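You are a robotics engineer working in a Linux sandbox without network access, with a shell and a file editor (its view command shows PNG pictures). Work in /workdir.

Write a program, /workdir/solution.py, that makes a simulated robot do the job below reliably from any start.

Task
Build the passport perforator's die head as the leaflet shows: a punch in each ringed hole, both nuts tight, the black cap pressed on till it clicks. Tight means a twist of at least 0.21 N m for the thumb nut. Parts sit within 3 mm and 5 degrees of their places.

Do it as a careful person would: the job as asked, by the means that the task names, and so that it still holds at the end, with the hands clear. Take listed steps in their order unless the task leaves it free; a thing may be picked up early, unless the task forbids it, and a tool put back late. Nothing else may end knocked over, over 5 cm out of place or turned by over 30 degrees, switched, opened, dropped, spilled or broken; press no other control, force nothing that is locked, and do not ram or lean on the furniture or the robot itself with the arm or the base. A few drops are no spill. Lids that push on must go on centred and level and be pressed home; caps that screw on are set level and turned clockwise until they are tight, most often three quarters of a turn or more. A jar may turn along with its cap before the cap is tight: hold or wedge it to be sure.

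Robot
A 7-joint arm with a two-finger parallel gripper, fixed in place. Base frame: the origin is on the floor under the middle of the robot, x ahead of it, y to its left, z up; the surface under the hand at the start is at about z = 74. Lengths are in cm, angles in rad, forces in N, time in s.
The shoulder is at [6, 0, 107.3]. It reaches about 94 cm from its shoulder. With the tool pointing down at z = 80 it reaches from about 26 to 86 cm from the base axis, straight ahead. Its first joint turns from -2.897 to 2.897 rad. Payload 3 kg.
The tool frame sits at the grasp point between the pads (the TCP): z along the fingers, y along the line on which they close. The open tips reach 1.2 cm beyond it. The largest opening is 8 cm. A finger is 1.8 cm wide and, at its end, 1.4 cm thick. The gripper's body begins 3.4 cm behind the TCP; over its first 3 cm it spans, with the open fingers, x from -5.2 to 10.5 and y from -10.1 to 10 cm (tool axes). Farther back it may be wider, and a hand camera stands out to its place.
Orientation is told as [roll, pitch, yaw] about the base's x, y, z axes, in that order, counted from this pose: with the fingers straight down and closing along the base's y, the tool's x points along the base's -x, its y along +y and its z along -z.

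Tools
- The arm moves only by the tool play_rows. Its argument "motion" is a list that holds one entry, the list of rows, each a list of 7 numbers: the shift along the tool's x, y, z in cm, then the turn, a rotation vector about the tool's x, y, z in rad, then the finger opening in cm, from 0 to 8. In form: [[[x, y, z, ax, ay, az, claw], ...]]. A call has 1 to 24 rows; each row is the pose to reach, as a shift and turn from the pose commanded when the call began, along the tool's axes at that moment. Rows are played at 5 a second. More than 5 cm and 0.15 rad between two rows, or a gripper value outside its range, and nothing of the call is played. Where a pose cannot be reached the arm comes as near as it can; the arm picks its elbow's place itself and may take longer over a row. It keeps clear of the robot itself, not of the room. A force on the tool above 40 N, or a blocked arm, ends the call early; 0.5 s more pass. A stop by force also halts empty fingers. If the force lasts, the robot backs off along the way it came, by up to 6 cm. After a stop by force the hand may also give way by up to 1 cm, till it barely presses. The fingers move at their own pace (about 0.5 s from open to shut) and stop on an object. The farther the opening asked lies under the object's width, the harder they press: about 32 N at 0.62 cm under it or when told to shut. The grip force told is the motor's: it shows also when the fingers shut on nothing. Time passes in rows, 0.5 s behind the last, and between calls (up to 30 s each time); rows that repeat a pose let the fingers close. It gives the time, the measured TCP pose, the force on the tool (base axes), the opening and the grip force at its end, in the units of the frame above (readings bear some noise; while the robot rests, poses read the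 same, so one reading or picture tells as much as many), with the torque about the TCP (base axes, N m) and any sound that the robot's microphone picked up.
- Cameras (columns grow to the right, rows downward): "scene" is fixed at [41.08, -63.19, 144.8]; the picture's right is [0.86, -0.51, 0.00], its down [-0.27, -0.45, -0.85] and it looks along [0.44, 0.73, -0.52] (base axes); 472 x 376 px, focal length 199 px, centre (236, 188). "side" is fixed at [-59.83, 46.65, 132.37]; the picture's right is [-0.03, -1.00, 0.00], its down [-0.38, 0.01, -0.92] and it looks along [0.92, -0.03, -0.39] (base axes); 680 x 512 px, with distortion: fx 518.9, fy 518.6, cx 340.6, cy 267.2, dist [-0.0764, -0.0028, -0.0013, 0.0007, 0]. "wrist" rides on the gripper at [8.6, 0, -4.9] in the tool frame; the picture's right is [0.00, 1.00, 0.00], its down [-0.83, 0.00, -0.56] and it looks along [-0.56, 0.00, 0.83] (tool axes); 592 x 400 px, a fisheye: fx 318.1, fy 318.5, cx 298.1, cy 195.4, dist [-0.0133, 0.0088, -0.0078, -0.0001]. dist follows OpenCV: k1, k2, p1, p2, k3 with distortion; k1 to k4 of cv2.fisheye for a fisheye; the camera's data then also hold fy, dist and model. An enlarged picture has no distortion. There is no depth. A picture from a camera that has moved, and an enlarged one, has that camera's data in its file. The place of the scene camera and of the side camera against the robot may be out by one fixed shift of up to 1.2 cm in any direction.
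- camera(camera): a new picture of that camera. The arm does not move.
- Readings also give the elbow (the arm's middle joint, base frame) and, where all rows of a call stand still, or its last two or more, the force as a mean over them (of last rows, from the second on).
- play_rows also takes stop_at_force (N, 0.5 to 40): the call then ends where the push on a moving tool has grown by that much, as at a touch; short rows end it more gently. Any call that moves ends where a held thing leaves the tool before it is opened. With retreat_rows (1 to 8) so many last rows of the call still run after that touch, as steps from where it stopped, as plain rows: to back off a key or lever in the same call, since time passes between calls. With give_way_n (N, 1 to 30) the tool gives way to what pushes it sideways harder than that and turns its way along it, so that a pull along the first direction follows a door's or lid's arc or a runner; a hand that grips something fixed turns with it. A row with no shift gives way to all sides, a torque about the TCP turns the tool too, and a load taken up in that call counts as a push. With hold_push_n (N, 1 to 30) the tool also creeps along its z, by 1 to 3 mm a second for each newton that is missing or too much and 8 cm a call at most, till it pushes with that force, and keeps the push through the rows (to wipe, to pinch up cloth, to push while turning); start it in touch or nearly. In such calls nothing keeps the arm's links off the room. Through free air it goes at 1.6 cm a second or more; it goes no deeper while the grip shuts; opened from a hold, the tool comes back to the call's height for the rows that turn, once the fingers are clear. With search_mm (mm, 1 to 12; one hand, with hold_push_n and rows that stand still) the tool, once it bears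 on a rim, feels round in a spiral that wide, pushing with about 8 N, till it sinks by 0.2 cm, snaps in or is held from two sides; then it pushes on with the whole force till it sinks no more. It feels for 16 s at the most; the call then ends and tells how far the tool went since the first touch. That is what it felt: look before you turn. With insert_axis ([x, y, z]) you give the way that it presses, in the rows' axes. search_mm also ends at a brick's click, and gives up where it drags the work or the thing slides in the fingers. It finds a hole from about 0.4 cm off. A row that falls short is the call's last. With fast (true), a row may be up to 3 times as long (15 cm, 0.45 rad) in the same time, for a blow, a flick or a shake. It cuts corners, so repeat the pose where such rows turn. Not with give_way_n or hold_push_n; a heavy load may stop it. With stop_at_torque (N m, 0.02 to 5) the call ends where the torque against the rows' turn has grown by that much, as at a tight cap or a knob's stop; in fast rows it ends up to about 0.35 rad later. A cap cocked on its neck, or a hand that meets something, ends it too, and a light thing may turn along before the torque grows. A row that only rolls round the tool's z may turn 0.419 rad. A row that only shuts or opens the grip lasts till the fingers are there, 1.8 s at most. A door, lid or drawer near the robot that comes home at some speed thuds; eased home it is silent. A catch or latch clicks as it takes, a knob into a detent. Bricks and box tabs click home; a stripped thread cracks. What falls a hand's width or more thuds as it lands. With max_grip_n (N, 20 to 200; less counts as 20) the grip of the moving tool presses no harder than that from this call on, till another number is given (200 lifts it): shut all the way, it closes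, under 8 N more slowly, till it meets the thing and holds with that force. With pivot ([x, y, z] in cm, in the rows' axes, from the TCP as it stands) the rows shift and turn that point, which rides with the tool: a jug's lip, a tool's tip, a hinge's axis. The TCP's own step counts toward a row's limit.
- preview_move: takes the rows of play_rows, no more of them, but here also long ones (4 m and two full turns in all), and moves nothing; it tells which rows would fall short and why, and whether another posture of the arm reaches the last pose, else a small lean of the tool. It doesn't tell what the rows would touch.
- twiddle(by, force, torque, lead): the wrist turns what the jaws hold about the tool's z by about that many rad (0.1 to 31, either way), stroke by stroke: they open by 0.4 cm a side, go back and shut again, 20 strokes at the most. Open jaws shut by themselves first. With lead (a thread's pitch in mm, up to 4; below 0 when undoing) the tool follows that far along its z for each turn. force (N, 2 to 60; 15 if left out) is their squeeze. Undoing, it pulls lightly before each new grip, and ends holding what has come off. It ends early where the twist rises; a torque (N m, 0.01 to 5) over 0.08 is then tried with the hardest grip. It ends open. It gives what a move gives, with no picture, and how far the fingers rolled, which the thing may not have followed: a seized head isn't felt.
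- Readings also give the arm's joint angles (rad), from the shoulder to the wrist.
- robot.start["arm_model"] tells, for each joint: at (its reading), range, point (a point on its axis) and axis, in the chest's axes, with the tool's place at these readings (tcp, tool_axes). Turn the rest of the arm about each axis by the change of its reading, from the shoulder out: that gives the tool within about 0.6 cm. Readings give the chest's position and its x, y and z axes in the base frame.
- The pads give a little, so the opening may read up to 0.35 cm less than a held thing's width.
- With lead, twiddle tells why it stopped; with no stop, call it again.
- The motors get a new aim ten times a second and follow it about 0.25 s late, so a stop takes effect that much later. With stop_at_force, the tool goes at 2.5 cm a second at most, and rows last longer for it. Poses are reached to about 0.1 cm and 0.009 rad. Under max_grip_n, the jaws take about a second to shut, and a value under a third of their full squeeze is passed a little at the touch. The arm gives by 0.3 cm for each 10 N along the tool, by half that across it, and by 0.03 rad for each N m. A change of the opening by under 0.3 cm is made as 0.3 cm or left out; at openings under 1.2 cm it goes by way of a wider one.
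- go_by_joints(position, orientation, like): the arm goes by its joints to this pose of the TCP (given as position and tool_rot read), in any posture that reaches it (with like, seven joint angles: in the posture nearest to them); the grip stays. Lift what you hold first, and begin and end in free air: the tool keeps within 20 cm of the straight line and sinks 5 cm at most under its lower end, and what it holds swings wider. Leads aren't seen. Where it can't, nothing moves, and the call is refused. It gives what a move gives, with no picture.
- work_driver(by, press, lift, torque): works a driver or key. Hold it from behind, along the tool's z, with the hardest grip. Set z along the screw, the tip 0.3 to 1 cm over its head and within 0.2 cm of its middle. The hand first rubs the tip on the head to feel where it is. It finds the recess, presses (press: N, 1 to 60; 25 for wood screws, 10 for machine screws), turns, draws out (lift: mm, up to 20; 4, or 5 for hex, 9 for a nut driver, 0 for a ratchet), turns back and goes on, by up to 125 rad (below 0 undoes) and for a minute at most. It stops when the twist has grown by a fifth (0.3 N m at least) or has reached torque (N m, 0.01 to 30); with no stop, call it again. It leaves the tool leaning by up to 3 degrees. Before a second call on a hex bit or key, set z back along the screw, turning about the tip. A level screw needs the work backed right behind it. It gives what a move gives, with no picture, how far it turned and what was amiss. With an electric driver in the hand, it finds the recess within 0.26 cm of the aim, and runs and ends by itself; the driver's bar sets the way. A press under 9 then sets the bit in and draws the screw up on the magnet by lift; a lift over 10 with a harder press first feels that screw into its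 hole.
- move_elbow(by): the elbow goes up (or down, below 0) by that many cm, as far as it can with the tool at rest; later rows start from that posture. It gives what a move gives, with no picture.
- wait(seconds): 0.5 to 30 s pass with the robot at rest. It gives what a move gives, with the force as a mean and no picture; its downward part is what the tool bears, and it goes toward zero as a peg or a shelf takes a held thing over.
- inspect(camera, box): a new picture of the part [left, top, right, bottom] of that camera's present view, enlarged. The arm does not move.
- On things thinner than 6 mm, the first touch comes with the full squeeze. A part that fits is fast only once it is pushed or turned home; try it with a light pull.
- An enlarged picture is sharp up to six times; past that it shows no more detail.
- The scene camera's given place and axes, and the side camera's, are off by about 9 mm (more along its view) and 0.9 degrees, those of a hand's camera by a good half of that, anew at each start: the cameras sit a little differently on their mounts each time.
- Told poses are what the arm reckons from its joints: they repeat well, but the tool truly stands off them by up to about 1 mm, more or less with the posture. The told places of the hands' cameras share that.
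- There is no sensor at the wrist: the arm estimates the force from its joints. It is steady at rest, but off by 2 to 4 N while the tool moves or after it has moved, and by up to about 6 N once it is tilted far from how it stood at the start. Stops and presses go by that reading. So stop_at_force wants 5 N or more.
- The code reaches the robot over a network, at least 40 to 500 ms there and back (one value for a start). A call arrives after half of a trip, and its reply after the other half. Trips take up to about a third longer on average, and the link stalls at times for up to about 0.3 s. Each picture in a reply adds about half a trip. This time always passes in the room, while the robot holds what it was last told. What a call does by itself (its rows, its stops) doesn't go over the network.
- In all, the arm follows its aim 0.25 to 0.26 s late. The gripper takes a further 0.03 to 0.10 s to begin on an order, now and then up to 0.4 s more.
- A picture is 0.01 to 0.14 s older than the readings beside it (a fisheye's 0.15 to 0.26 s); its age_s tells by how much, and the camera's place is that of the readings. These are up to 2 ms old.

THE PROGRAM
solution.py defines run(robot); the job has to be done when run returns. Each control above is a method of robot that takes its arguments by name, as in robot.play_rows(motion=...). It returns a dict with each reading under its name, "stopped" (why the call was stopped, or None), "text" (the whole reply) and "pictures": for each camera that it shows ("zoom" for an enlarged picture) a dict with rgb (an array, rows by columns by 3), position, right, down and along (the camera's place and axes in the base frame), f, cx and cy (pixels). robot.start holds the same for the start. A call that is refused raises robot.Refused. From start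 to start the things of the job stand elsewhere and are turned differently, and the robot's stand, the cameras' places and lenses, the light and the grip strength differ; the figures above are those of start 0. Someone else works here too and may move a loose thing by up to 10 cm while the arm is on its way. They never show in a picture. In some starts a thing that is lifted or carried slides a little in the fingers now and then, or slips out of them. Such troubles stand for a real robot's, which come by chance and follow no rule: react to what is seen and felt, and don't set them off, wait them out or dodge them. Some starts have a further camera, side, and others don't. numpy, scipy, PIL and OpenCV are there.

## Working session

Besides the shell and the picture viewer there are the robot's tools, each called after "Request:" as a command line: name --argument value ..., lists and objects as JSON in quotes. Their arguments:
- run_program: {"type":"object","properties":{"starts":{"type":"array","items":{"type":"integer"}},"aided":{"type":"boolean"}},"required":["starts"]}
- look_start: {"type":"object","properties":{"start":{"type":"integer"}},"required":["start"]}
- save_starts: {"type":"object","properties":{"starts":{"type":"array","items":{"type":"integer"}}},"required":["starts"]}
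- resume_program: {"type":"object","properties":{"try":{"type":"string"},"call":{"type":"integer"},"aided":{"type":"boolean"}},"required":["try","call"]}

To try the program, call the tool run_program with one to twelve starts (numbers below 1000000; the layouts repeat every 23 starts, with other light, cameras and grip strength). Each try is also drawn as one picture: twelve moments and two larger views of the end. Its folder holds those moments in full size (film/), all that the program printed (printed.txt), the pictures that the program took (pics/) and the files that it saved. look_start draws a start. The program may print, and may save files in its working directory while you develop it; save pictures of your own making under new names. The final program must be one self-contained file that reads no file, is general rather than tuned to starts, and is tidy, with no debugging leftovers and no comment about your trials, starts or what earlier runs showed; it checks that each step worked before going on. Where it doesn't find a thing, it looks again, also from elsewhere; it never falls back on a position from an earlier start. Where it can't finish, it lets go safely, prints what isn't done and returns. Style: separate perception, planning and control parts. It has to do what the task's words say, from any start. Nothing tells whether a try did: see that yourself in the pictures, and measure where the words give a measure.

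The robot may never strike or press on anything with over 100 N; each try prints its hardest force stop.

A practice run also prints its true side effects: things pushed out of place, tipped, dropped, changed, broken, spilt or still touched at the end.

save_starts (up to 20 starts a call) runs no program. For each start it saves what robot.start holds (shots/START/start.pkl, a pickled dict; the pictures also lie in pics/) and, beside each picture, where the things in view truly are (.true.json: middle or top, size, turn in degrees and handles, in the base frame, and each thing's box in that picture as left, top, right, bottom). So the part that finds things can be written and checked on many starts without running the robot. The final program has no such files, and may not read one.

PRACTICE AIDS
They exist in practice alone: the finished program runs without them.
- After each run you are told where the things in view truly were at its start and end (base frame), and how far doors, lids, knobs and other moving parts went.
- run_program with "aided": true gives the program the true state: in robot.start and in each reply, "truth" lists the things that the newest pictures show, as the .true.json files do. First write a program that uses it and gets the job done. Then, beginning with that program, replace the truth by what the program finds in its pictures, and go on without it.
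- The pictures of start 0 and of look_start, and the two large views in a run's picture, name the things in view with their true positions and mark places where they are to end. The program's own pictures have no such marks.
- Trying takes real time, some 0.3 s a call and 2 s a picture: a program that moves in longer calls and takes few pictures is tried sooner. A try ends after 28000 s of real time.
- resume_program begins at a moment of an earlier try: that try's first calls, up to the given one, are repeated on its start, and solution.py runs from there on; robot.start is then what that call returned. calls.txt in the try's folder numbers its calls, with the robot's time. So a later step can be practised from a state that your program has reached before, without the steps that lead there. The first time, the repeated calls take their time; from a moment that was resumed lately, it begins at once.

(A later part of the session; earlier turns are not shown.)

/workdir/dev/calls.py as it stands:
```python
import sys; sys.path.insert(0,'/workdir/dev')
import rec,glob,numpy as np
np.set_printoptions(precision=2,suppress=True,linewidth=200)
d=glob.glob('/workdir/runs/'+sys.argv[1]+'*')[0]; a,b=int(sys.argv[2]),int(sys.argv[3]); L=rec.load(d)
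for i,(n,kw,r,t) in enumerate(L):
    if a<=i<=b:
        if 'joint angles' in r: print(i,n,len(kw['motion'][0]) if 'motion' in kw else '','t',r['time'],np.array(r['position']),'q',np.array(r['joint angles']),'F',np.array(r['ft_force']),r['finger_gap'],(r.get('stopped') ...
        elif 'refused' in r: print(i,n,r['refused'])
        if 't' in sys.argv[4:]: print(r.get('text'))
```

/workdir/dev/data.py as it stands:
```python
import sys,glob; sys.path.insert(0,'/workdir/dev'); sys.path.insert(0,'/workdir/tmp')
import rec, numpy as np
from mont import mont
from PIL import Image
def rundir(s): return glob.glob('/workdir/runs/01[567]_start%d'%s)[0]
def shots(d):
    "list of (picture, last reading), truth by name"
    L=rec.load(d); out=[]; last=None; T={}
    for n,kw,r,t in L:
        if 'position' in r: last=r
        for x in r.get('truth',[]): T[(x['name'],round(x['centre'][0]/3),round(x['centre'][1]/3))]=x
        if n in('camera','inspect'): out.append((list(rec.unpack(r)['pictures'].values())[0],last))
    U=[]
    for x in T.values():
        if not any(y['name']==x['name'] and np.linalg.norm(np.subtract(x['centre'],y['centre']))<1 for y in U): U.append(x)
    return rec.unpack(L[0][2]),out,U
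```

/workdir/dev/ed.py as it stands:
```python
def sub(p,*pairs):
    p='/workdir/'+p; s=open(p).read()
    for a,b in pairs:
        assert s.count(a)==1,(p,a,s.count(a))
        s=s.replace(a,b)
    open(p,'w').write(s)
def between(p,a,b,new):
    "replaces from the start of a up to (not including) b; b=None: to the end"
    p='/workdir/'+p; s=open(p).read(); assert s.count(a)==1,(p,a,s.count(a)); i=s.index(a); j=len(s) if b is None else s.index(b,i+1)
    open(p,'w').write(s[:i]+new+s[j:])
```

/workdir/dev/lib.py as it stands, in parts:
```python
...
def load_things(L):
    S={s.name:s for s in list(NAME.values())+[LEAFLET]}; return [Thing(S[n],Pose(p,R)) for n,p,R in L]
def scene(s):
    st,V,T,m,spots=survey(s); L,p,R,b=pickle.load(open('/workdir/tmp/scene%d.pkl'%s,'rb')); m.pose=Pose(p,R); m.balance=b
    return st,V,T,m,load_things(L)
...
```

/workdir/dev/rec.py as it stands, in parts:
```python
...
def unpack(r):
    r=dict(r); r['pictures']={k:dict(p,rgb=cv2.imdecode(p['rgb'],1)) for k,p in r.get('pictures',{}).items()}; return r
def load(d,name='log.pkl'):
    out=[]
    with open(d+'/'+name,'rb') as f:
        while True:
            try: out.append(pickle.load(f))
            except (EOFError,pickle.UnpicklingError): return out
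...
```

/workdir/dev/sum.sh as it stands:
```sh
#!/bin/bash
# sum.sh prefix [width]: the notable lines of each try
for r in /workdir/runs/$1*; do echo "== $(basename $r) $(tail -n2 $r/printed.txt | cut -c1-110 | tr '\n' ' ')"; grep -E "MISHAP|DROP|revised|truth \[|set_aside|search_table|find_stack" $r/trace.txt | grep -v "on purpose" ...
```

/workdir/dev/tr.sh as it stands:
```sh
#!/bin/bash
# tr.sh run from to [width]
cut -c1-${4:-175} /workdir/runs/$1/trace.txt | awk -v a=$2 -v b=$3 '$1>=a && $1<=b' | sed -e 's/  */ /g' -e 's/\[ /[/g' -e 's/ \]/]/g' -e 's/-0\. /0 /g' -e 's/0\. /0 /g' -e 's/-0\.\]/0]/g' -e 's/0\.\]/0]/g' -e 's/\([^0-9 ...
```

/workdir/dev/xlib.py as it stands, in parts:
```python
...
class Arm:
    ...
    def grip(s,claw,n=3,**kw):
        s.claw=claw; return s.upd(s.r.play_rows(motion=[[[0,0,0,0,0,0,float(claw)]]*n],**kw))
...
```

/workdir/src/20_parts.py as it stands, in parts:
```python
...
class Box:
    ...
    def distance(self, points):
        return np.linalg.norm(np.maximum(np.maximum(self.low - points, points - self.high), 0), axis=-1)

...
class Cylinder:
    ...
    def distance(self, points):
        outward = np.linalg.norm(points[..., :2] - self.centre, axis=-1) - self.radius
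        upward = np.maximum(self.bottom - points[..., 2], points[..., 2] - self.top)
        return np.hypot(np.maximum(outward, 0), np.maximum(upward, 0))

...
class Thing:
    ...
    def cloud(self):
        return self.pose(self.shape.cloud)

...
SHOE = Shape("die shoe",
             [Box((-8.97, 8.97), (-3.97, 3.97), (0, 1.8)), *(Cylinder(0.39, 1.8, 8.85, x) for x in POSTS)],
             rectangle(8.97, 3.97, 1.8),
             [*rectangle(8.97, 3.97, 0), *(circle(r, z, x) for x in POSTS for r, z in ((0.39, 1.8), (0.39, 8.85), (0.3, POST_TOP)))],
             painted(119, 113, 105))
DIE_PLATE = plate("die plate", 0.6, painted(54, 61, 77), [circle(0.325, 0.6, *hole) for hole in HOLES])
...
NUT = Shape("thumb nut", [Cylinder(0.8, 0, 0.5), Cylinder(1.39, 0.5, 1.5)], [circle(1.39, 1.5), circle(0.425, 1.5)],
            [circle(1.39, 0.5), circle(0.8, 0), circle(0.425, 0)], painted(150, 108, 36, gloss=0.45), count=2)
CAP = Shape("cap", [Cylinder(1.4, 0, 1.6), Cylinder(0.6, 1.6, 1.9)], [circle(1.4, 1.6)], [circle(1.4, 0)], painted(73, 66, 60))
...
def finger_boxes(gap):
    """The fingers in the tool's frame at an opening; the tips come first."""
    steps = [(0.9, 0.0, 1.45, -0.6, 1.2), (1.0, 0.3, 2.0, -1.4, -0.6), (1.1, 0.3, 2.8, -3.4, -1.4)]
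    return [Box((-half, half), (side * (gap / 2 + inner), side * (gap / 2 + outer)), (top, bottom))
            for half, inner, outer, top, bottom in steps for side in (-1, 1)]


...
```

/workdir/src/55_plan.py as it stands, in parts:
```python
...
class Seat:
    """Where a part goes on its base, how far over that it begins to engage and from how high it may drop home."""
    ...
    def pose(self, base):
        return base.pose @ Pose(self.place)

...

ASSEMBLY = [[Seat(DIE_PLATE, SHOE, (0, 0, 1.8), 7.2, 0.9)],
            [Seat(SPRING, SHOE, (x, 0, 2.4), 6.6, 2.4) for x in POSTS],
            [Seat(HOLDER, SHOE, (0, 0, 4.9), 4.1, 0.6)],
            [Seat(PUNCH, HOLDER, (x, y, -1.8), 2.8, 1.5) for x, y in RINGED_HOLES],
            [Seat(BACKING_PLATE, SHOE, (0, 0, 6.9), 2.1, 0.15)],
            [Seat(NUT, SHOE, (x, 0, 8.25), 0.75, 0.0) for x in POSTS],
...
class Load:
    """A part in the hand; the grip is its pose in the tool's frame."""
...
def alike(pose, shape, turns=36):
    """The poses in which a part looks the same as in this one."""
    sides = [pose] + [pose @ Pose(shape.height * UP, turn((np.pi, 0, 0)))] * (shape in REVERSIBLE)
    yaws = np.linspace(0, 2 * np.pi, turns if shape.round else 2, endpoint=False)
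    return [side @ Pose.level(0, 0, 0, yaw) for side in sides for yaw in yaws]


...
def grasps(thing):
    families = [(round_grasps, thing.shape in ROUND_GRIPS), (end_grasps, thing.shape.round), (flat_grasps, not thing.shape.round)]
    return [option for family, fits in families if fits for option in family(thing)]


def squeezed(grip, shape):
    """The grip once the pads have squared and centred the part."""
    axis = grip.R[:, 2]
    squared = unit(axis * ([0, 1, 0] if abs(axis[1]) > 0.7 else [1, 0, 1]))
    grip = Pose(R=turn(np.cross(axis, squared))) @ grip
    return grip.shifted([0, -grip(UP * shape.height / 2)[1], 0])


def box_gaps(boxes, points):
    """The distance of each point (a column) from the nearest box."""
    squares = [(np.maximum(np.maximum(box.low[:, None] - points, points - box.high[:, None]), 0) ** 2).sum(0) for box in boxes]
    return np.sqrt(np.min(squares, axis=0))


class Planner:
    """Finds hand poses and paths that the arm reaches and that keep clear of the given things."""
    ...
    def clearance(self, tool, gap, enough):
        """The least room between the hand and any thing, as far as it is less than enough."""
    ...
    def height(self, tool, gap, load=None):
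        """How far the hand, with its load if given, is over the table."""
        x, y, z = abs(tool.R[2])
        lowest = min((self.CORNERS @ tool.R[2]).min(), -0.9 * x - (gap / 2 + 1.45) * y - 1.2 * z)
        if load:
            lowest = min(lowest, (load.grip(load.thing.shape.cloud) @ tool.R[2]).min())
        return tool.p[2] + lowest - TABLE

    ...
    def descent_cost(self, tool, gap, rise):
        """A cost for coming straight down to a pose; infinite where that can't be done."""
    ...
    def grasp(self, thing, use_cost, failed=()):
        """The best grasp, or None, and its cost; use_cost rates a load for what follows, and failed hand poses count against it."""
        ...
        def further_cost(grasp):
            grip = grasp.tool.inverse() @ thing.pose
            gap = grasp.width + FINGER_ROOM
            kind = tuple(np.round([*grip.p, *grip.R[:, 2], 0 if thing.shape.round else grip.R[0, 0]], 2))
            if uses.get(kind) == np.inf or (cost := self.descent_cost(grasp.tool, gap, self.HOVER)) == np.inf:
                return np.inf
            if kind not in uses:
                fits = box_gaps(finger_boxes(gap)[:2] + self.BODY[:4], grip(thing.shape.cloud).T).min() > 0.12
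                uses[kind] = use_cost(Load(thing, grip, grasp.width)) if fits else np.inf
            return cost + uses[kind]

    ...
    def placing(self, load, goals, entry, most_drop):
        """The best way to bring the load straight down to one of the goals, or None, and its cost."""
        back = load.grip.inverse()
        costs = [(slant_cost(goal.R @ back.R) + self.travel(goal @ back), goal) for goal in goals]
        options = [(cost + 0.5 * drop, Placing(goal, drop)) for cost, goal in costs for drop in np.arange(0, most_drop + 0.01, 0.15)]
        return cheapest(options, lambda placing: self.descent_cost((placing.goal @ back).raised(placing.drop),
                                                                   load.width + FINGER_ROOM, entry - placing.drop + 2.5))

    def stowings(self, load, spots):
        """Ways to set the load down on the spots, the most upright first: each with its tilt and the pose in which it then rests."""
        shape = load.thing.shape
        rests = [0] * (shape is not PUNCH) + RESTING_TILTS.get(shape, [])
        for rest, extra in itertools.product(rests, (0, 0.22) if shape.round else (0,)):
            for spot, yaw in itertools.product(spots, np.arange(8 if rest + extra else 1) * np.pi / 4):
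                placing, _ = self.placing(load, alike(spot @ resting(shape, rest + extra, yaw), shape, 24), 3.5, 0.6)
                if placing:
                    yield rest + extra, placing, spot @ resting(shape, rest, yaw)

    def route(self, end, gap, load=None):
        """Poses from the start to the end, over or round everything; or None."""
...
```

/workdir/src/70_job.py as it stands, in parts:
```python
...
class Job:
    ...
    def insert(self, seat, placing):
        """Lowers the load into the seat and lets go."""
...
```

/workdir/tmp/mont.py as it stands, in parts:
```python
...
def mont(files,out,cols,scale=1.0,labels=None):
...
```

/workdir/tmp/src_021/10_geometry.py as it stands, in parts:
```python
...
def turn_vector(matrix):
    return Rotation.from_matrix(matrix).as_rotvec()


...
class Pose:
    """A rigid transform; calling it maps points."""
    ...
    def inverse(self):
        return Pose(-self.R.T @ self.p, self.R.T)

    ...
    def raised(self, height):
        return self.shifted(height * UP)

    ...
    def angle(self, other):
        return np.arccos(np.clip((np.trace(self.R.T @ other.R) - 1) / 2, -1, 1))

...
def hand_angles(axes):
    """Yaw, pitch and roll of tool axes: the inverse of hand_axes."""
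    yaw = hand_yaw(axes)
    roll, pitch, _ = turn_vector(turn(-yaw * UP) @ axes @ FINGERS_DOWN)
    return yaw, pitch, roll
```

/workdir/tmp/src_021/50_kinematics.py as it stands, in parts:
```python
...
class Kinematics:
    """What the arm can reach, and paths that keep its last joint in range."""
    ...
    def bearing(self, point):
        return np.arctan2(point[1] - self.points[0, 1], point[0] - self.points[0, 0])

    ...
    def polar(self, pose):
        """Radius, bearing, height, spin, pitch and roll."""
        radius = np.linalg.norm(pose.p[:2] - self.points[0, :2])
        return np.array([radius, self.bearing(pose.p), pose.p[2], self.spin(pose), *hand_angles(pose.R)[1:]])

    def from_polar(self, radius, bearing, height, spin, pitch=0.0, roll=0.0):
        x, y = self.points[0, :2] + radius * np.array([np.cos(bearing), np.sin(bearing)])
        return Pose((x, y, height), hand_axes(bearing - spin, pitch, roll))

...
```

```bash
cd /workdir && export OMP_NUM_THREADS=1 OPENBLAS_NUM_THREADS=1 && cat > tmp/p4.py <<'EOF'
import sys; sys.path.insert(0,'/workdir/dev')
from lib import *
from collections import Counter
for run in sys.argv[1:]:
    d='/workdir/runs/'+run; L=rec.load(d); st=L[0][2]; k=Kinematics(st); S=rec.load(d,'states.pkl')[1]
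    K=load_things(S['things']); th=next(t for t in K if t.shape is DIE_PLATE); shoe=K[0]
    print(run,'plate',th.pose.p,turn_vector(th.pose.R),'zcol',th.pose.R[2],'low',th.cloud()[:,2].min()); 
    for t in K:
        if t.pose.distance(th.pose)<25: print('  ',t.shape.name,(th.pose.inverse()@t.pose).p)
    P=Planner(k,[t for t in K if t is not th],Pose(*S['aim'])); C=Counter(); seat=ASSEMBLY[0][0]
    for c,g in grasps(th):
        gap=g.width+1; grip=g.tool.inverse()@th.pose
        if P.height(g.tool,gap)<.04: C['height']+=1
        elif P.clearance(g.tool,gap,.8)<.06: C['clear']+=1
        elif P.descent_cost(g.tool,gap,6)==np.inf: C['descent']+=1
        elif box_gaps(finger_boxes(gap)[:2]+P.BODY[:4],grip(th.shape.cloud).T).min()<=.12: C['fits']+=1
        else: C['ok']+=1
    print(C)
EOF
python tmp/p4.py 023_start1 023_start8; diff <(sed -n '/^def flat_grasps/,/^def grasps/p' tmp/src_021/55_plan.py) <(sed -n '/^def flat_grasps/,/^def grasps/p' src/55_plan.py); python - <<'EOF'
import sys; sys.path.insert(0,'/workdir/dev')
from lib import *
import rec
ims=[]
for run in ('023_start1','023_start8'):
    L=rec.load('/workdir/runs/'+run); c=[i for i,x in enumerate(L) if x[0]=='camera' and i>36][:4]
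    ims+=[Image.fromarray(rec.unpack(L[i][2])['pictures']['wrist']['rgb']) for i in c[:2]]
mont(ims,'/workdir/tmp/a.png',2,1,['']*4)
EOF
```

```text
023_start1 plate [ 7.455 54.048 74.763] [0.281 0.109 0.742] zcol [0.002 0.29  0.957] low 73.93621866577068
   die shoe [  6.069 -18.148   4.702]
   punch holder [15.554  8.924 -2.035]
   backing plate [ 8.356 14.676 -3.812]
   die plate [0. 0. 0.]
   plate rest [15.568  8.508 -3.405]
Counter({'height': 10040, 'ok': 1265, 'clear': 1049, 'fits': 120})
023_start8 plate [19.71  45.183 74.923] [-0.263 -0.248  1.495] zcol [-0.    -0.322  0.947] low 74.02045508092142
   die shoe [ -4.764 -22.409  -8.608]
   punch holder [14.699 -7.768 -2.1  ]
   die plate [0. 0. 0.]
   plate rest [14.713 -7.275 -3.453]
   thumb nut [-10.65  -13.526  -5.582]
Counter({'height': 11340, 'ok': 1290, 'clear': 1086, 'descent': 403, 'fits': 137})
10c10
<             cost = 2.5 * abs(pitch) + 4 * abs(roll) + 0.12 * along ** 2 + 0.6 / bite
---
>             cost = 1.5 * abs(pitch) + 4 * abs(roll) + 0.12 * along ** 2 + 0.6 / bite
14,153c14
< def box_gaps(boxes, points):
<     """The distance of each point (a column) from the nearest box."""
<     squares = [(np.maximum(np.maximum(box.low[:, None] - points, points - box.high[:, None]), 0) ** 2).sum(0) for box in boxes]
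<     return np.sqrt(np.min(squares, axis=0))
< 
< 
< class Planner:
<     """Finds hand poses and paths that the arm reaches and that keep clear of the given things."""
< 
<     HOVER = 6.0
<     LEAST_DOWN = 0.55
<     BODY = [box.grown(0.25) for box in HAND_BOXES]
<     SHUT_FINGER = finger_boxes(0)[1::2]
<     CORNERS = np.vstack([box.corners() for box in BODY])
< 
<     def __init__(self, kinematics, things, start):
<         self.kinematics, self.start = kinematics, start
<         self.leaflets = [thing for thing in things if thing.shape is LEAFLET]
<         clouds = [thing.cloud() for thing in things] + [leaflet.pose(LEAFLET.bounds.grown(0.4).surface(1.2)) for leaflet in self.leaflets]
<         self.points = np.ascontiguousarray(np.vstack(clouds).T)
< 
<     def clearance(self, tool, gap, enough):
<         """The least room between the hand and any thing, as far as it is less than enough."""
<         x, y, z = local = tool.R.T @ (self.points - tool.p[:, None])
<         np.abs(y, out=y)
<         by_body = (z < enough - 3.1) & (y < enough + 10.7) & (x > -5.8 - enough) & (x < enough + 11.7)
<         by_fingers = (z < enough + 1.2) & (y < enough + gap / 2 + 2.8) & (abs(x) < enough + 1.1)
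<         return min(box_gaps(self.BODY, local[:, by_body]).min(initial=enough),
<                    box_gaps(self.SHUT_FINGER, local[:, by_fingers] - [[0], [gap / 2], [0]]).min(initial=enough))
< 
<     def load_clearance(self, tool, load, enough):
<         local = (tool @ load.grip).inverse()(self.points.T)
<         near = local[abs(local).max(1) < load.thing.shape.radius + load.thing.shape.height + enough]
<         return min(solid.distance(near).min(initial=enough) for solid in load.thing.shape.solids)
< 
<     def height(self, tool, gap, load=None):
<         """How far the hand, with its load if given, is over the table."""
<         x, y, z = abs(tool.R[2])
<         lowest = min((self.CORNERS @ tool.R[2]).min(), -0.9 * x - (gap / 2 + 1.45) * y - 1.2 * z)
<         if load:
<             lowest = min(lowest, (load.grip(load.thing.shape.cloud) @ tool.R[2]).min())
<         return tool.p[2] + lowest - TABLE
< 
<     def strain(self, tool):
<         """A cost for the arm's posture; infinite where it doesn't reach or comes near the leaflet."""
<         joints = self.kinematics.solve(tool)
<         if joints is None:
<             return np.inf
<         forearm = np.linspace(*self.kinematics.forward(joints)[1][[3, 5]], 6)
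<         if any(LEAFLET.solids[0].distance(leaflet.pose.inverse()(forearm)).min() < 8 for leaflet in self.leaflets):
<             return np.inf
<         return 0.8 * ramp(joints[3], 0.95, self.kinematics.ELBOW_BEND) + 0.5 * ramp(abs(joints[[2, 4]]).max(), 0.5, 2.0)
< 
<     def travel(self, tool):
<         return 0.06 * abs(self.kinematics.spin(tool) - self.kinematics.spin(self.start))
< 
<     def descent_cost(self, tool, gap, rise):
<         """A cost for coming straight down to a pose; infinite where that can't be done."""
<         height = self.height(tool, gap)
<         if height < 0.04 or (room := self.clearance(tool, gap, 0.8)) < 0.06:
<             return np.inf
<         room = min(room, *(self.clearance(tool.raised(lift), gap, 0.8) for lift in (1.2, rise / 2, rise)))
<         if room < 0.06 or (strain := self.strain(tool)) == np.inf:
<             return np.inf
<         return 0.25 / room - 0.25 / 0.8 + 2 * ramp(height, 0.11, 0.04) + strain + self.strain(tool.raised(rise)) / 2
< 
<     def grasp(self, thing, use_cost):
<         """The best grasp, or None, and its cost; use_cost rates a load for what follows."""
<         options = [*(round_grasps(thing) if thing.shape in ROUND_GRIPS else ()), *(flat_grasps(thing) if thing.shape in PLATES else ())]
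<         options = [(cost + self.travel(grasp.tool), grasp) for cost, grasp in options if grasp.tool.R[2, 2] < -self.LEAST_DOWN]
<         uses = {}
< 
<         def further_cost(grasp):
<             grip = grasp.tool.inverse() @ thing.pose
<             gap = grasp.width + FINGER_ROOM
<             cost = self.descent_cost(grasp.tool, gap, self.HOVER)
<             if cost == np.inf or box_gaps(finger_boxes(gap)[:2] + self.BODY[:4], grip(thing.shape.cloud).T).min() < 0.12:
<                 return np.inf
<             kind = tuple(np.round([*grip.p, *grip.R[:, 2], 0 if thing.shape.round else grip.R[0, 0]], 2))
<             if kind not in uses:
<                 uses[kind] = use_cost(Load(thing, grip, grasp.width))
<             return cost + uses[kind]
< 
<         return cheapest(options, further_cost)
< 
<     def placing(self, load, goals, entry, most_drop):
<         """The best way to bring the load straight down to one of the goals, or None, and its cost."""
<         back = load.grip.inverse()
<         travels = [(self.travel(goal @ back), goal) for goal in goals if (goal @ back).R[2, 2] < -self.LEAST_DOWN]
<         options = [(0.5 * drop + travel, Placing(goal, drop)) for travel, goal in travels for drop in np.arange(0, most_drop + 0.01, 0.15)]
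<         return cheapest(options, lambda placing: self.descent_cost((placing.goal @ back).raised(placing.drop),
<                                                                    load.width + FINGER_ROOM, entry - placing.drop + 2.5))
< 
<     def route(self, end, gap, load=None):
<         """Poses from the start to the end, over or round everything; or None."""
<         first, last = self.kinematics.polar(self.start), self.kinematics.polar(end)
<         lowest = max(pose.p[2] + 5.0 - self.height(pose, gap, load) for pose in (self.start, end))
<         level, widest = max(first[2], last[2], lowest), max(first[0], last[0])
< 
<         def room(pose):
<             return min(self.clearance(pose, gap, 2.2), self.load_clearance(pose, load, 2.2) if load else 2.2)
< 
<         def passable(pose):
<             needed = min(2.2, *(0.8 * end_room + 0.25 * pose.distance(near) for near, end_room in ends))
<             return room(pose) >= needed and self.height(pose, gap, load) > 0.5
< 
<         ends = [(pose, min(room(pose), 1.0) - 0.1) for pose in (self.start, end)]
<         detours = sorted(itertools.product((0, 2, 5, 9, 15, 24), (0, 6, 13, 21, 30)), key=sum)
<         for rise, pull in detours:
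<             vias = [self.kinematics.from_polar(max(min(radius, widest - pull), 38), bearing, level + rise, *angles)
<                     for radius, bearing, _, *angles in (first, last)]
<             stops = [self.start, *vias, end]
<             path = [pose for a, b in zip(stops, stops[1:]) for pose in self.kinematics.sweep(a, b) + [b]
<                     if a.distance(b) + a.angle(b) > 0.01] or [end]
<             if all(map(passable, path)) and all(self.strain(pose) < np.inf for pose in vias + path[1::3]):
<                 return path
<         return None
< 
<     def viewpoints(self, centre, distance, gap):
<         """Hand poses from which the camera sees a place from several sides."""
<         poses = []
<         for spin, lean in ((-3.0, 0.15), (-1.5, 0.4), (0.0, 0.45), (1.4, 0.35)):
<             axes = hand_axes(self.kinematics.bearing(centre) - spin, CAMERA_SLANT - lean)
<             pose = Pose(centre - axes @ (CAMERA_PLACE + distance * CAMERA_AHEAD), axes)
<             inward = unit((self.kinematics.points[0] - centre) * [1, 1, 0])
<             nearby = (pose.shifted(inward * pull + UP * rise) for pull, rise in ((0, 0), (-8, 0), (7, 3), (14, 6), (21, 9)))
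<             poses += itertools.islice((p for p in nearby if self.strain(p) < 0.8 and self.clearance(p, gap, 2.0) > 1.9), 1)
<         return poses if self.kinematics.spin(self.start) < -0.8 else poses[::-1]
< 
<     def free_spots(self, shape, table, near):
<         """Level poses on the table with room round them for a part and the fingers, the handiest first."""
<         outline = shape.bounds.grown(2.5).surface(1.5)
<         outline = outline[outline[:, 2] == outline[:, 2].min()]
<         taken = cKDTree(self.points[:2].T)
<         bearings = self.kinematics.bearing(near) + np.arange(-1.2, 1.21, 0.06)
<         yaws = (0,) if shape.round else np.arange(4) * np.pi / 4
<         spots = [Pose.level(*self.kinematics.from_polar(radius, bearing, 0, 0).p[:2], TABLE, bearing + yaw)
<                  for radius in range(42, 75, 4) for bearing in bearings for yaw in yaws]
<         spots.sort(key=lambda spot: np.linalg.norm(spot.p - near))
<         return (spot for spot in spots if table.holds(spot(outline)) and taken.query(spot(outline)[:, :2])[0].min() > 1.2)
---
> def grasps(thing):
```

View /workdir/tmp/a.png

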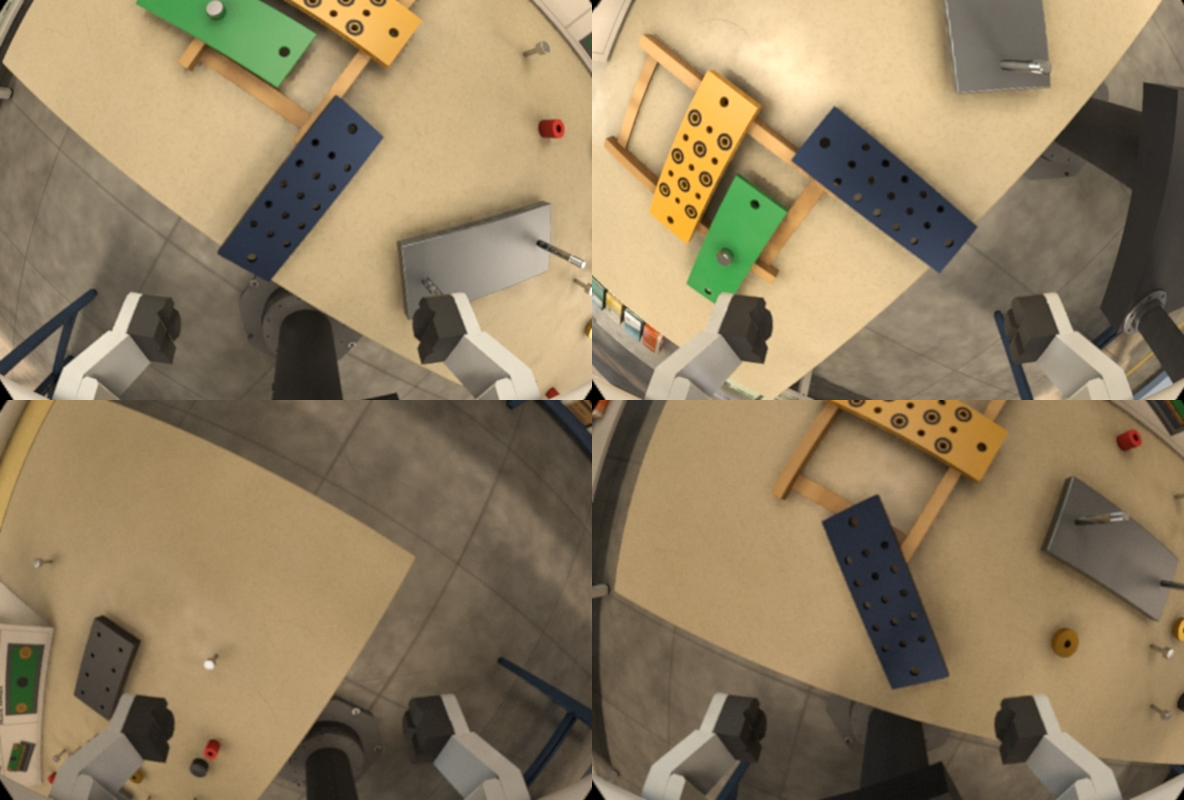

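```bash
cd /workdir && export OMP_NUM_THREADS=1 OPENBLAS_NUM_THREADS=1 && python - <<'EOF'
import sys; sys.path.insert(0,'dev')
from ed import *
sub('src/55_plan.py',("uses[kind] = use_cost(Load(thing, grip, grasp.width)) if fits else np.inf","uses[kind] = use_cost(Load(thing, squeezed(grip, thing.shape), grasp.width)) if fits else np.inf"))
EOF
cat > tmp/p1.py <<'EOF'
"nominal plan of all steps on the saved scenes"
import sys; sys.path.insert(0,'/workdir/dev')
from lib import *
class Tab:
    def __init__(s,K): s.h=ConvexHull(np.vstack([t.cloud()[:,:2] for t in K])).equations
    def inset(s,p): return -(p[:,:2]@s.h[:,:2].T+s.h[:,2]).max()
only=[a for a in sys.argv[1:] if not a.isdigit()]
for s in [int(a) for a in sys.argv[1:] if a.isdigit()]:
    st,V,T,m,K=scene(s); k=Kinematics(st); fixed=[]; here=k.from_polar(60,k.bearing(K[0].pose.p),104,-3,.4); out=[]; t0=time.time()
    for seat in [x for g in ASSEMBLY for x in g]:
        base=next(t for t in K if t.shape is seat.base); parts=sorted([t for t in K if t.shape is seat.shape and t not in fixed],key=lambda p:-k.polar(p.pose)[0])
        if seat.shape is CAP:
            for t in fixed:
                if t.shape is NUT: t.pose=t.pose.raised(-.75)
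        th=parts[0]
        if not only or seat.shape.name[:3] in only:
            t1=time.time()
            for th in parts:
                P=Planner(k,[t for t in K if t is not th],here)
                g,c=P.grasp(th,lambda L:P.placing(L,alike(seat.pose(base),seat.shape,12),seat.entry,seat.drop)[1])
                if g: break
            if g is None: out.append('%s:NOGRASP'%seat.shape.name)
            else:
                raw=g.tool.inverse()@th.pose; L=Load(th,squeezed(raw,th.shape),g.width); r1=P.route(g.tool.raised(6),g.width+1); P.start=g.tool.raised(6)
                pl,c2=P.placing(L,alike(seat.pose(base),seat.shape),seat.entry,seat.drop); here=(pl.goal@L.grip.inverse()).raised(seat.entry+1.6); r2=P.route(here,g.width,L)
                if only or c>4 or not r1 or not r2 or raw.angle(L.grip)>.05 or th.pose.tilt>.05 or time.time()-t1>8: out.append('%s c%.1f tilt%.2f sq%.2f p%.2f d%.2f %.0fs%s%s'%(seat.shape.name,c,th.pose.tilt,raw.angle(L.grip),hand_angles(here.R)[1],pl.drop,time.time()-t1,'' if r1 else ' NOROUTE1','' if r2 else ' NOROUTE2'))
        th.pose=seat.pose(base); fixed.append(th)
    print(s,'%.0fs'%(time.time()-t0),*out,sep=' | ',flush=True)
EOF
(python tmp/p1.py 0 1 2 3 4 5 6 7 8 9 10 > tmp/o1 2>&1 &) ; python tmp/p1.py 11 12 13 14 15 16 17 18 19 20 21 22 > tmp/o2 2>&1; sleep 20; cat tmp/o1 tmp/o2
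```

```text
0 | 43s | punch holder c0.9 tilt0.21 sq0.00 p-0.00 d0.00 0s | punch c3.4 tilt0.00 sq0.00 p0.39 d0.60 9s | backing plate c4.2 tilt0.13 sq0.00 p0.39 d0.00 16s
1 | 33s | die plate c3.6 tilt0.30 sq0.25 p0.00 d0.90 3s | punch c3.1 tilt0.00 sq0.00 p0.39 d1.20 11s
2 | 20s | die plate c2.8 tilt0.11 sq0.00 p0.00 d0.45 6s
3 | 32s | die plate c2.0 tilt0.29 sq0.00 p-0.00 d0.45 1s | punch c4.5 tilt0.00 sq0.00 p0.52 d1.20 9s
4 | 19s
5 | 29s | spring c2.6 tilt0.00 sq0.00 p0.26 d1.50 9s | backing plate c1.4 tilt0.11 sq0.00 p0.00 d0.00 0s
6 | 30s | die plate c4.1 tilt0.27 sq0.27 p-0.00 d0.90 3s | spring c3.2 tilt0.00 sq0.00 p0.39 d1.50 10s | backing plate c3.9 tilt0.19 sq0.05 p0.45 d0.00 6s
7 | 28s | die plate c2.0 tilt0.16 sq0.00 p0.00 d0.45 1s | punch c3.8 tilt0.00 sq0.00 p0.52 d1.20 11s | backing plate c1.1 tilt0.12 sq0.00 p-0.00 d0.00 0s
8 | 26s | die plate c4.5 tilt0.34 sq0.28 p0.00 d0.90 6s | punch c6.8 tilt0.00 sq0.00 p-0.65 d0.90 5s | backing plate c1.2 tilt0.14 sq0.00 p-0.00 d0.00 0s
9 | 31s | die plate:NOGRASP | spring c3.1 tilt0.00 sq0.00 p0.39 d1.50 9s
10 | 24s
11 | 21s | backing plate c1.3 tilt0.11 sq0.00 p-0.00 d0.00 1s | cap c7.8 tilt0.00 sq0.00 p0.65 d0.00 2s
12 | 46s | die plate c3.0 tilt0.15 sq0.00 p-0.00 d0.45 8s | punch c2.6 tilt0.00 sq0.00 p0.26 d0.90 12s | backing plate c4.8 tilt0.28 sq0.00 p0.65 d0.00 10s
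13 | 36s | die plate c3.1 tilt0.28 sq0.05 p0.00 d0.30 7s | spring c2.7 tilt0.00 sq0.00 p-0.13 d0.90 9s
14 | 43s | die plate c2.6 tilt0.13 sq0.00 p-0.00 d0.45 4s | punch c4.4 tilt0.00 sq0.00 p-0.39 d0.75 8s | backing plate c5.5 tilt0.03 sq0.00 p0.52 d0.00 6s
15 | 19s | backing plate c1.4 tilt0.22 sq0.00 p-0.00 d0.00 1s
16 | 19s | backing plate c1.8 tilt0.13 sq0.00 p0.13 d0.00 2s
17 | 19s | die plate c2.7 tilt0.16 sq0.00 p-0.00 d0.30 4s | backing plate c1.6 tilt0.13 sq0.00 p0.00 d0.00 1s
18 | 30s | backing plate c3.7 tilt0.03 sq0.00 p0.30 d0.00 9s
19 | 36s | backing plate c4.2 tilt0.13 sq0.00 p0.39 d0.00 13s
20 | 25s | thumb nut c4.1 tilt0.00 sq0.00 p0.52 d0.00 10s
21 | 24s | die plate c5.9 tilt0.29 sq0.19 p-0.00 d0.75 4s
22 | 29s | die plate c3.4 tilt0.27 sq0.21 p-0.00 d0.90 3s | punch c3.3 tilt0.00 sq0.00 p0.39 d1.20 11s | backing plate c1.7 tilt0.23 sq0.00 p-0.00 d0.00 1s
```

```bash
cd /workdir && dev/sum.sh 023_start9; python - <<'EOF'
import sys; sys.path.insert(0,'/workdir/dev')
import rec,glob
for d in sorted(glob.glob('/workdir/runs/023*')):
    for i,(n,kw,r,t) in enumerate(rec.load(d)):
        s=r.get('stopped') or ''
        if s and 'stop_at_force' not in kw and n!='twiddle': print(d[-11:],i,n,s[:100],r.get('ft_force'))
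EOF
for s in 9 6 22; do echo; dev/tr.sh 023_start$s 36 52 | grep -v "stack\|chk" | head -24; done
```

```text
== 023_start9 Stopped, as dev stop. Not done: seat a thumb nut, seat a thumb nut, run down thumb nut 1, run down thumb nut 2 calls 371 sim 797 real 1130 cpu 153 drops 3 MB 214 
48 > set_aside .
82 DROP spring u 0.55 [64.07 52.35 86.99]/[-2.3 0.4 0.01]
94 new spring@[66.08 51.64 74.] err [0.18 -0.16 0.05]
119 DROP spring u 0.43 [55.35 44.96 86.88]/[0.4 -0. 0.]
131 new spring@[62.24 26.97 75.]T1.57 err [0.09 -0.13 0.1]
138 MISHAP the spring slipped out of the fingers
149 new spring@[65.24 25.87 74.75]T1.56 err [0.13 -0.08 -0.14]
215 DROP punch u 0.53 [56.19 53.69 90.16]/[2.84 -0. 0.]
228 new punch@[44.74 45.92 74.3]T1.45 err [0.11 -0.02 0.03]
023_start21 76 play_rows stopped in row 11: the held thing left the tool; the commanded pose is now the measured one [-1.0, 2.1, -0.7]
/023_start9 138 play_rows stopped in row 4: the held thing left the tool; the commanded pose is now the measured one [2.1, -0.8, 0.1]
/023_start9 367 play_rows stopped in row 1: the force on the tool passed its limit at 40 N (the readings are from after the st [0.2, -1.5, -0.7]

 39 43.2 scene 20 missing [] die shoe@[52.81 58.9 74.] punch block@[74.38 38.74 74.] spring@[56.69 35.64 74.] spring@[73.96 48.85 74.] cap@[53.32 42.49 74.] lea
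 39 43.2 > fill die plate[0 0 1.8] 
 39 43.2 > pick die plate@[29.99 81.58 75.06]T.12 .
 39 43.2 > pick die plate@[29.99 81.58 75.06]T.12 .
 43 89.8 went [30.61 80.53 82.83]/[-.95 .48 .01] e [-.12 .01 -.03] q [-.01 .83 .53 1.87]
 44 89.8 fit die plate .83 d [-.12 .04 -.01] [.01 -.01 0] err [.15 -.06 .05]
 44 89.8 > take die plate@[29.87 81.62 75.05]T.12 w5.6 [30.6 80.55 76.85]/[-.94 .48 .02]
 46 97.1 feel e [-.02 .04 -.04] 
 47 99.5 fingers .0 5.6
 48 101.8 > sight die plate[0 0 1.8]
 48 101.8 = None grip [.34 -.06 2.11]/[-3.14 .6 0]
 48 101.8 > set_aside .
 49 101.8 load die plate .38 d [.15 -.2 -.52] [-.15 -.1 0] err [.13 -.05 -.09]
 49 101.8 load die plate .30 d [.12 -.09 -.35] [-.12 -.07 .01] err [.06 0 .08]
 49 101.8 load die plate .73 d [.18 -.21 -.51] [-.25 -.17 -.01] err [.13 -.04 -.1]
 51 110.3 went [67.97 22.3 82.16]/[-1.2 .91 0] e [-.14 -.1 -.05] q [-.01 1.55 .95 .78]
 52 115.6 feel e [-.12 -.07 .04] 
 52 115.6 > release 6.00

 39 37.0 scene 20 missing [] die shoe@[38.8 49.88 74.] punch block@[67.05 31.76 74.] spring@[38. 33.22 74.] spring@[78.54 40.49 74.] cap@[50.87 18.54 74.] lea
 39 37.0 > fill die plate[0 0 1.8] 
 39 37.0 > pick die plate@[10.76 62.76 74.76]T.27 .
 40 71.0 went [9.7 65.64 81.94]/[-1.35 .45 .09] e [-.13 .01 -.07] q [.1 2.08 -.22 -3.26]
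 41 71.0 fit die plate .90 d [-.1 .06 -.02] [0 0 0] err [-.12 -.1 .03]
 41 71.0 > take die plate@[10.66 62.82 74.74]T.27 w5.6 [10.06 64.23 75.9]/[-1.37 .15 .11]
 43 85.0 feel e [-.01 .03 -.03] 
 44 86.5 fingers .0 5.59
 45 87.9 > sight die plate[0 0 1.8]
 48 97.4 swung
 48 97.4 went [33.04 47.92 85.73]/[1.63 .15 -.15] e [.08 .01 .01] q [.02 2.17 -.35 -.26]
 49 97.4 load die plate .34 d [-.04 .02 .15] [.02 .03 0] err [-.07 -.13 .17]
 49 97.4 load die plate .77 d [.15 .02 -.01] [0 -.01 .01] err [-.06 -.13 -.01]
 49 97.4 load die plate .77 d [-.05 .01 -.03] [-.01 .14 0] err [-.06 -.13 -.01]
 49 97.4 = drop .90 [38.77 49.85 75.78]/[0 0 -1.5] grip [-1.7 .06 .89]/[3.13 .15 .14]
 49 97.4 > insert die plate[0 0 1.8] drop .90 [38.77 49.85 75.78]/[0 0 -1.5]

 37 49.3 scene 20 missing [] die shoe@[56.96 36.12 74.] punch block@[74.32 17.81 74.] spring@[70.03 30.91 74.] spring@[49.83 17.13 74.] cap@[70.76 -1.23 74.] lea
 37 49.3 > fill die plate[0 0 1.8] 
 37 49.3 > pick die plate@[39.5 28.93 74.73]T.27 .
 39 87.1 went [38.06 26.29 82.07]/[1.15 .45 -.1] e [.04 0 .1] q [.3 2.39 -.44 -.04]
 40 87.1 fit die plate .88 d [.03 -.08 .07] [.01 0 0] err [-.04 -.02 .09]
 40 87.1 > take die plate@[39.53 28.85 74.81]T.27 w5.6 [38.85 28.05 75.96]/[1.17 .14 -.11]
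 42 109.5 feel e [.03 .08 0] 
 43 111.2 fingers .0 5.6
 44 112.8 > sight die plate[0 0 1.8]
 44 112.8 = None grip [-1.07 -.23 .98]/[.01 -.15 .16]
 44 112.8 > set_aside .
 45 112.8 load die plate .37 d [.08 -.05 -.19] [-.02 -.02 .01] err [.13 -.04 -.16]
 45 112.8 load die plate .80 d [-.15 .05 -.03] [0 0 0] err [.07 -.01 .04]
 45 112.8 load die plate .80 d [.06 -.03 .01] [-.06 -.14 0] err [.07 -.01 .04]
 45 112.8 MISHAP there is no free spot for the die plate
 45 112.8 > recover None
 46 114.7 > fill die plate[0 0 1.8] 
 46 114.7 > sight die plate[0 0 1.8]
 47 118.5 went [54.51 32.41 85.8]/[2.35 .14 .16] e [.06 0 .07] q [.4 1.97 -.46 -1.41]
 48 118.5 load die plate .35 d [.01 .02 -.22] [.02 -.03 .01] err [.08 -.01 -.14]
 48 118.5 load die plate .72 d [-.01 0 -.01] [0 0 0] err [.09 -.02 .06]
 48 118.5 load die plate .72 d [.04 .05 -.03] [.11 -.11 0] err [.08 -.01 .05]
 48 118.5 = drop .90 [56.92 36.05 75.83]/[0 0 2.34] grip [-1.07 -.06 1.]/[.01 -.14 .16]
 48 118.5 > insert die plate[0 0 1.8] drop .90 [56.92 36.05 75.83]/[0 0 2.34]
```

```bash
cd /workdir && export OMP_NUM_THREADS=1 OPENBLAS_NUM_THREADS=1 && python - <<'EOF'
import sys; sys.path.insert(0,'dev')
from ed import *
sub('src/55_plan.py',("uses[kind] = use_cost(Load(thing, squeezed(grip, thing.shape), grasp.width)) if fits else np.inf","uses[kind] = use_cost(Load(thing, grip, grasp.width)) if fits else np.inf"),
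("Seat(DIE_PLATE, SHOE, (0, 0, 1.8), 7.2, 0.9)","Seat(DIE_PLATE, SHOE, (0, 0, 1.8), 7.2, 1.5)"),
("shape, 24), 3.5, 0.6)","shape, 24), 3.5, 0.6 if shape.round else 1.5)"))
sub('tmp/p1.py',("L=Load(th,squeezed(raw,th.shape),g.width)","L=Load(th,raw,g.width)"),("raw.angle(L.grip),hand","raw.angle(squeezed(raw,th.shape)),hand"))
EOF
python tmp/p1.py die 1 6 8 21 22 3 13; dev/tr.sh 023_start9 352 372 | grep -v "chk"; python dev/calls.py 023_start9 360 371
```

```text
1 | 11s | die plate c5.1 tilt0.30 sq0.20 p0.00 d1.50 11s
6 | 11s | die plate c6.0 tilt0.27 sq0.18 p-0.00 d1.50 11s
8 | 11s | die plate c9.6 tilt0.34 sq0.24 p0.00 d1.50 11s
21 | 5s | die plate c7.1 tilt0.29 sq0.19 p0.00 d1.50 5s
22 | 15s | die plate c5.0 tilt0.27 sq0.16 p-0.00 d1.35 15s
3 | 1s | die plate c2.0 tilt0.29 sq0.00 p-0.00 d0.45 1s
13 | 14s | die plate c3.4 tilt0.28 sq0.05 p-0.00 d0.60 14s
 352 766.1 fingers 2.3 2.3
 353 767.4 > confirm punch[4.2 1.8 -1.8] punch@[48.59 60.65 77.92]
 354 767.4 fit stack .71 d [.03 -.01 .04] [0 0 0] err [.1 -.07 .04]
 354 767.4 stack die shoe [52.8 58.93 74.04] 2.352 err [.1 -.07 .04]
 354 767.4 fit punch .58 d [.01 .01 -.04] [0 0 0] err [.17 -.14 0]
 354 767.4 > fill backing plate[0 0 6.9] 
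 354 767.4 > pick backing plate@[20.04 63.27 74.] .
 355 772.0 went [20.1 63.47 81.87]/[2.64 0 .01] e [.04 .18 -.08] q [-.05 1.8 .06 -1.32]
 356 772.0 fit backing plate .82 d [0 -.02 -.01] [.02 -.02 0] err [.13 -.05 -.03]
 356 772.0 > take backing plate@[20.05 63.25 73.99] w1.6 [20.02 63.24 75.94]/[2.6 .01 -.01]
 358 777.7 feel e [.04 .06 -.08] 
 359 778.8 fingers .0 1.57
 360 780.4 > sight backing plate[0 0 6.9]
 361 783.9 went [49.67 55.85 86.52]/[2.6 .01 0] e [.03 .02 -.02] q [-.13 1.53 .1 -1.74]
 362 783.9 load backing plate .70 d [-.05 .02 -.03] [0 .01 0] err [.13 -.03 -.03]
 362 783.9 load backing plate .70 d [-.02 .08 -.03] [0 .01 0] err [.12 -.03 -.03]
 362 783.9 load backing plate .70 d [-.05 .02 -.03] [0 .01 0] err [.13 -.03 -.03]
 362 783.9 fit stack .60 d [.04 .06 0] [0 0 0] err [.13 -.02 0]
 362 783.9 stack die shoe [52.84 58.98 74.] 2.353 err [.13 -.02 0]
 362 783.9 stack die shoe [52.82 58.91 73.98] 2.351 err [.12 -.09 -.02]
 362 783.9 = drop .00 [52.81 58.9 80.88]/[0 0 2.35] grip [-.06 .01 1.92]/[.24 -.01 0]
 362 783.9 > insert backing plate[0 0 6.9] drop .00 [52.81 58.9 80.88]/[0 0 2.35]
 365 788.2 lined [-.02 0 .21] [.01 .03 -.04]
 366 791.5 feel e [.01 0 .01] 
 366 791.5 > release 4.00
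 367 792.5 fingers 2.6 2.4
 368 793.8 > confirm backing plate[0 0 6.9] backing plate@[52.81 58.91 80.94]
 369 793.8 fit stack .70 d [-.04 .02 .01] [0 0 0] err [.08 -.07 .01]
 369 793.8 stack die shoe [52.79 58.94 74.01] 2.347 err [.08 -.07 .01]
 369 793.8 fit backing plate .76 d [0 0 .02] [.01 -.01 0] err [.17 -.09 .01]
360 play_rows 4 t 780.4 [19.96 63.26 82.01] q [ 1.43  0.64 -0.08  1.83  0.05  0.66 -1.27] F [ 1.4 -1.7 -5.7] 1.57 
361 play_rows 14 t 783.9 [49.67 55.85 86.52] q [ 1.01  0.73 -0.13  1.53  0.1   0.88 -1.74] F [ 1.1 -1.2 -4.5] 1.57 
363 play_rows 3 t 786.0 [52.86 58.92 86.46] q [ 0.98  0.89 -0.12  1.26  0.1   1.   -1.74] F [-0.4 -1.2 -5. ] 1.57 
364 play_rows 2 t 787.1 [52.82 58.87 85.69] q [ 0.98  0.9  -0.11  1.26  0.1   0.99 -1.73] F [ 1.6 -0.9 -5.3] 1.57 
365 play_rows 2 t 788.2 [52.83 58.89 85.42] q [ 0.98  0.9  -0.11  1.26  0.1   0.98 -1.73] F [ 1.3 -0.1 -4.8] 1.57 
366 play_rows 13 t 791.5 [52.85 58.89 82.87] q [ 0.97  0.94 -0.1   1.25  0.1   0.95 -1.73] F [ 1.1 -3.2 -4.4] 1.57 
367 play_rows 1 t 792.5 [52.88 58.89 83.03] q [ 0.97  0.94 -0.1   1.25  0.1   0.95 -1.73] F [ 0.2 -1.5 -0.7] 2.4 stopped in row 1: the force on the tool passed its limit at 40 N (the 
368 play_rows 3 t 793.8 [52.87 58.98 86.95] q [ 0.97  0.88 -0.1   1.25  0.08  1.01 -1.73] F [ 1.3 -2.3 -0.3] 2.58 
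370 play_rows 1 t 795.3 [52.87 58.95 87.44] q [ 0.97  0.87 -0.1   1.25  0.08  1.02 -1.73] F [ 0.9 -2.1 -1.8] 2.58 
371 play_rows 5 t 797.0 [52.86 58.89 96.01] q [ 0.96  0.77 -0.09  1.21  0.06  1.16 -1.72] F [ 1.5 -1.4 -0.2] 2.58 
```

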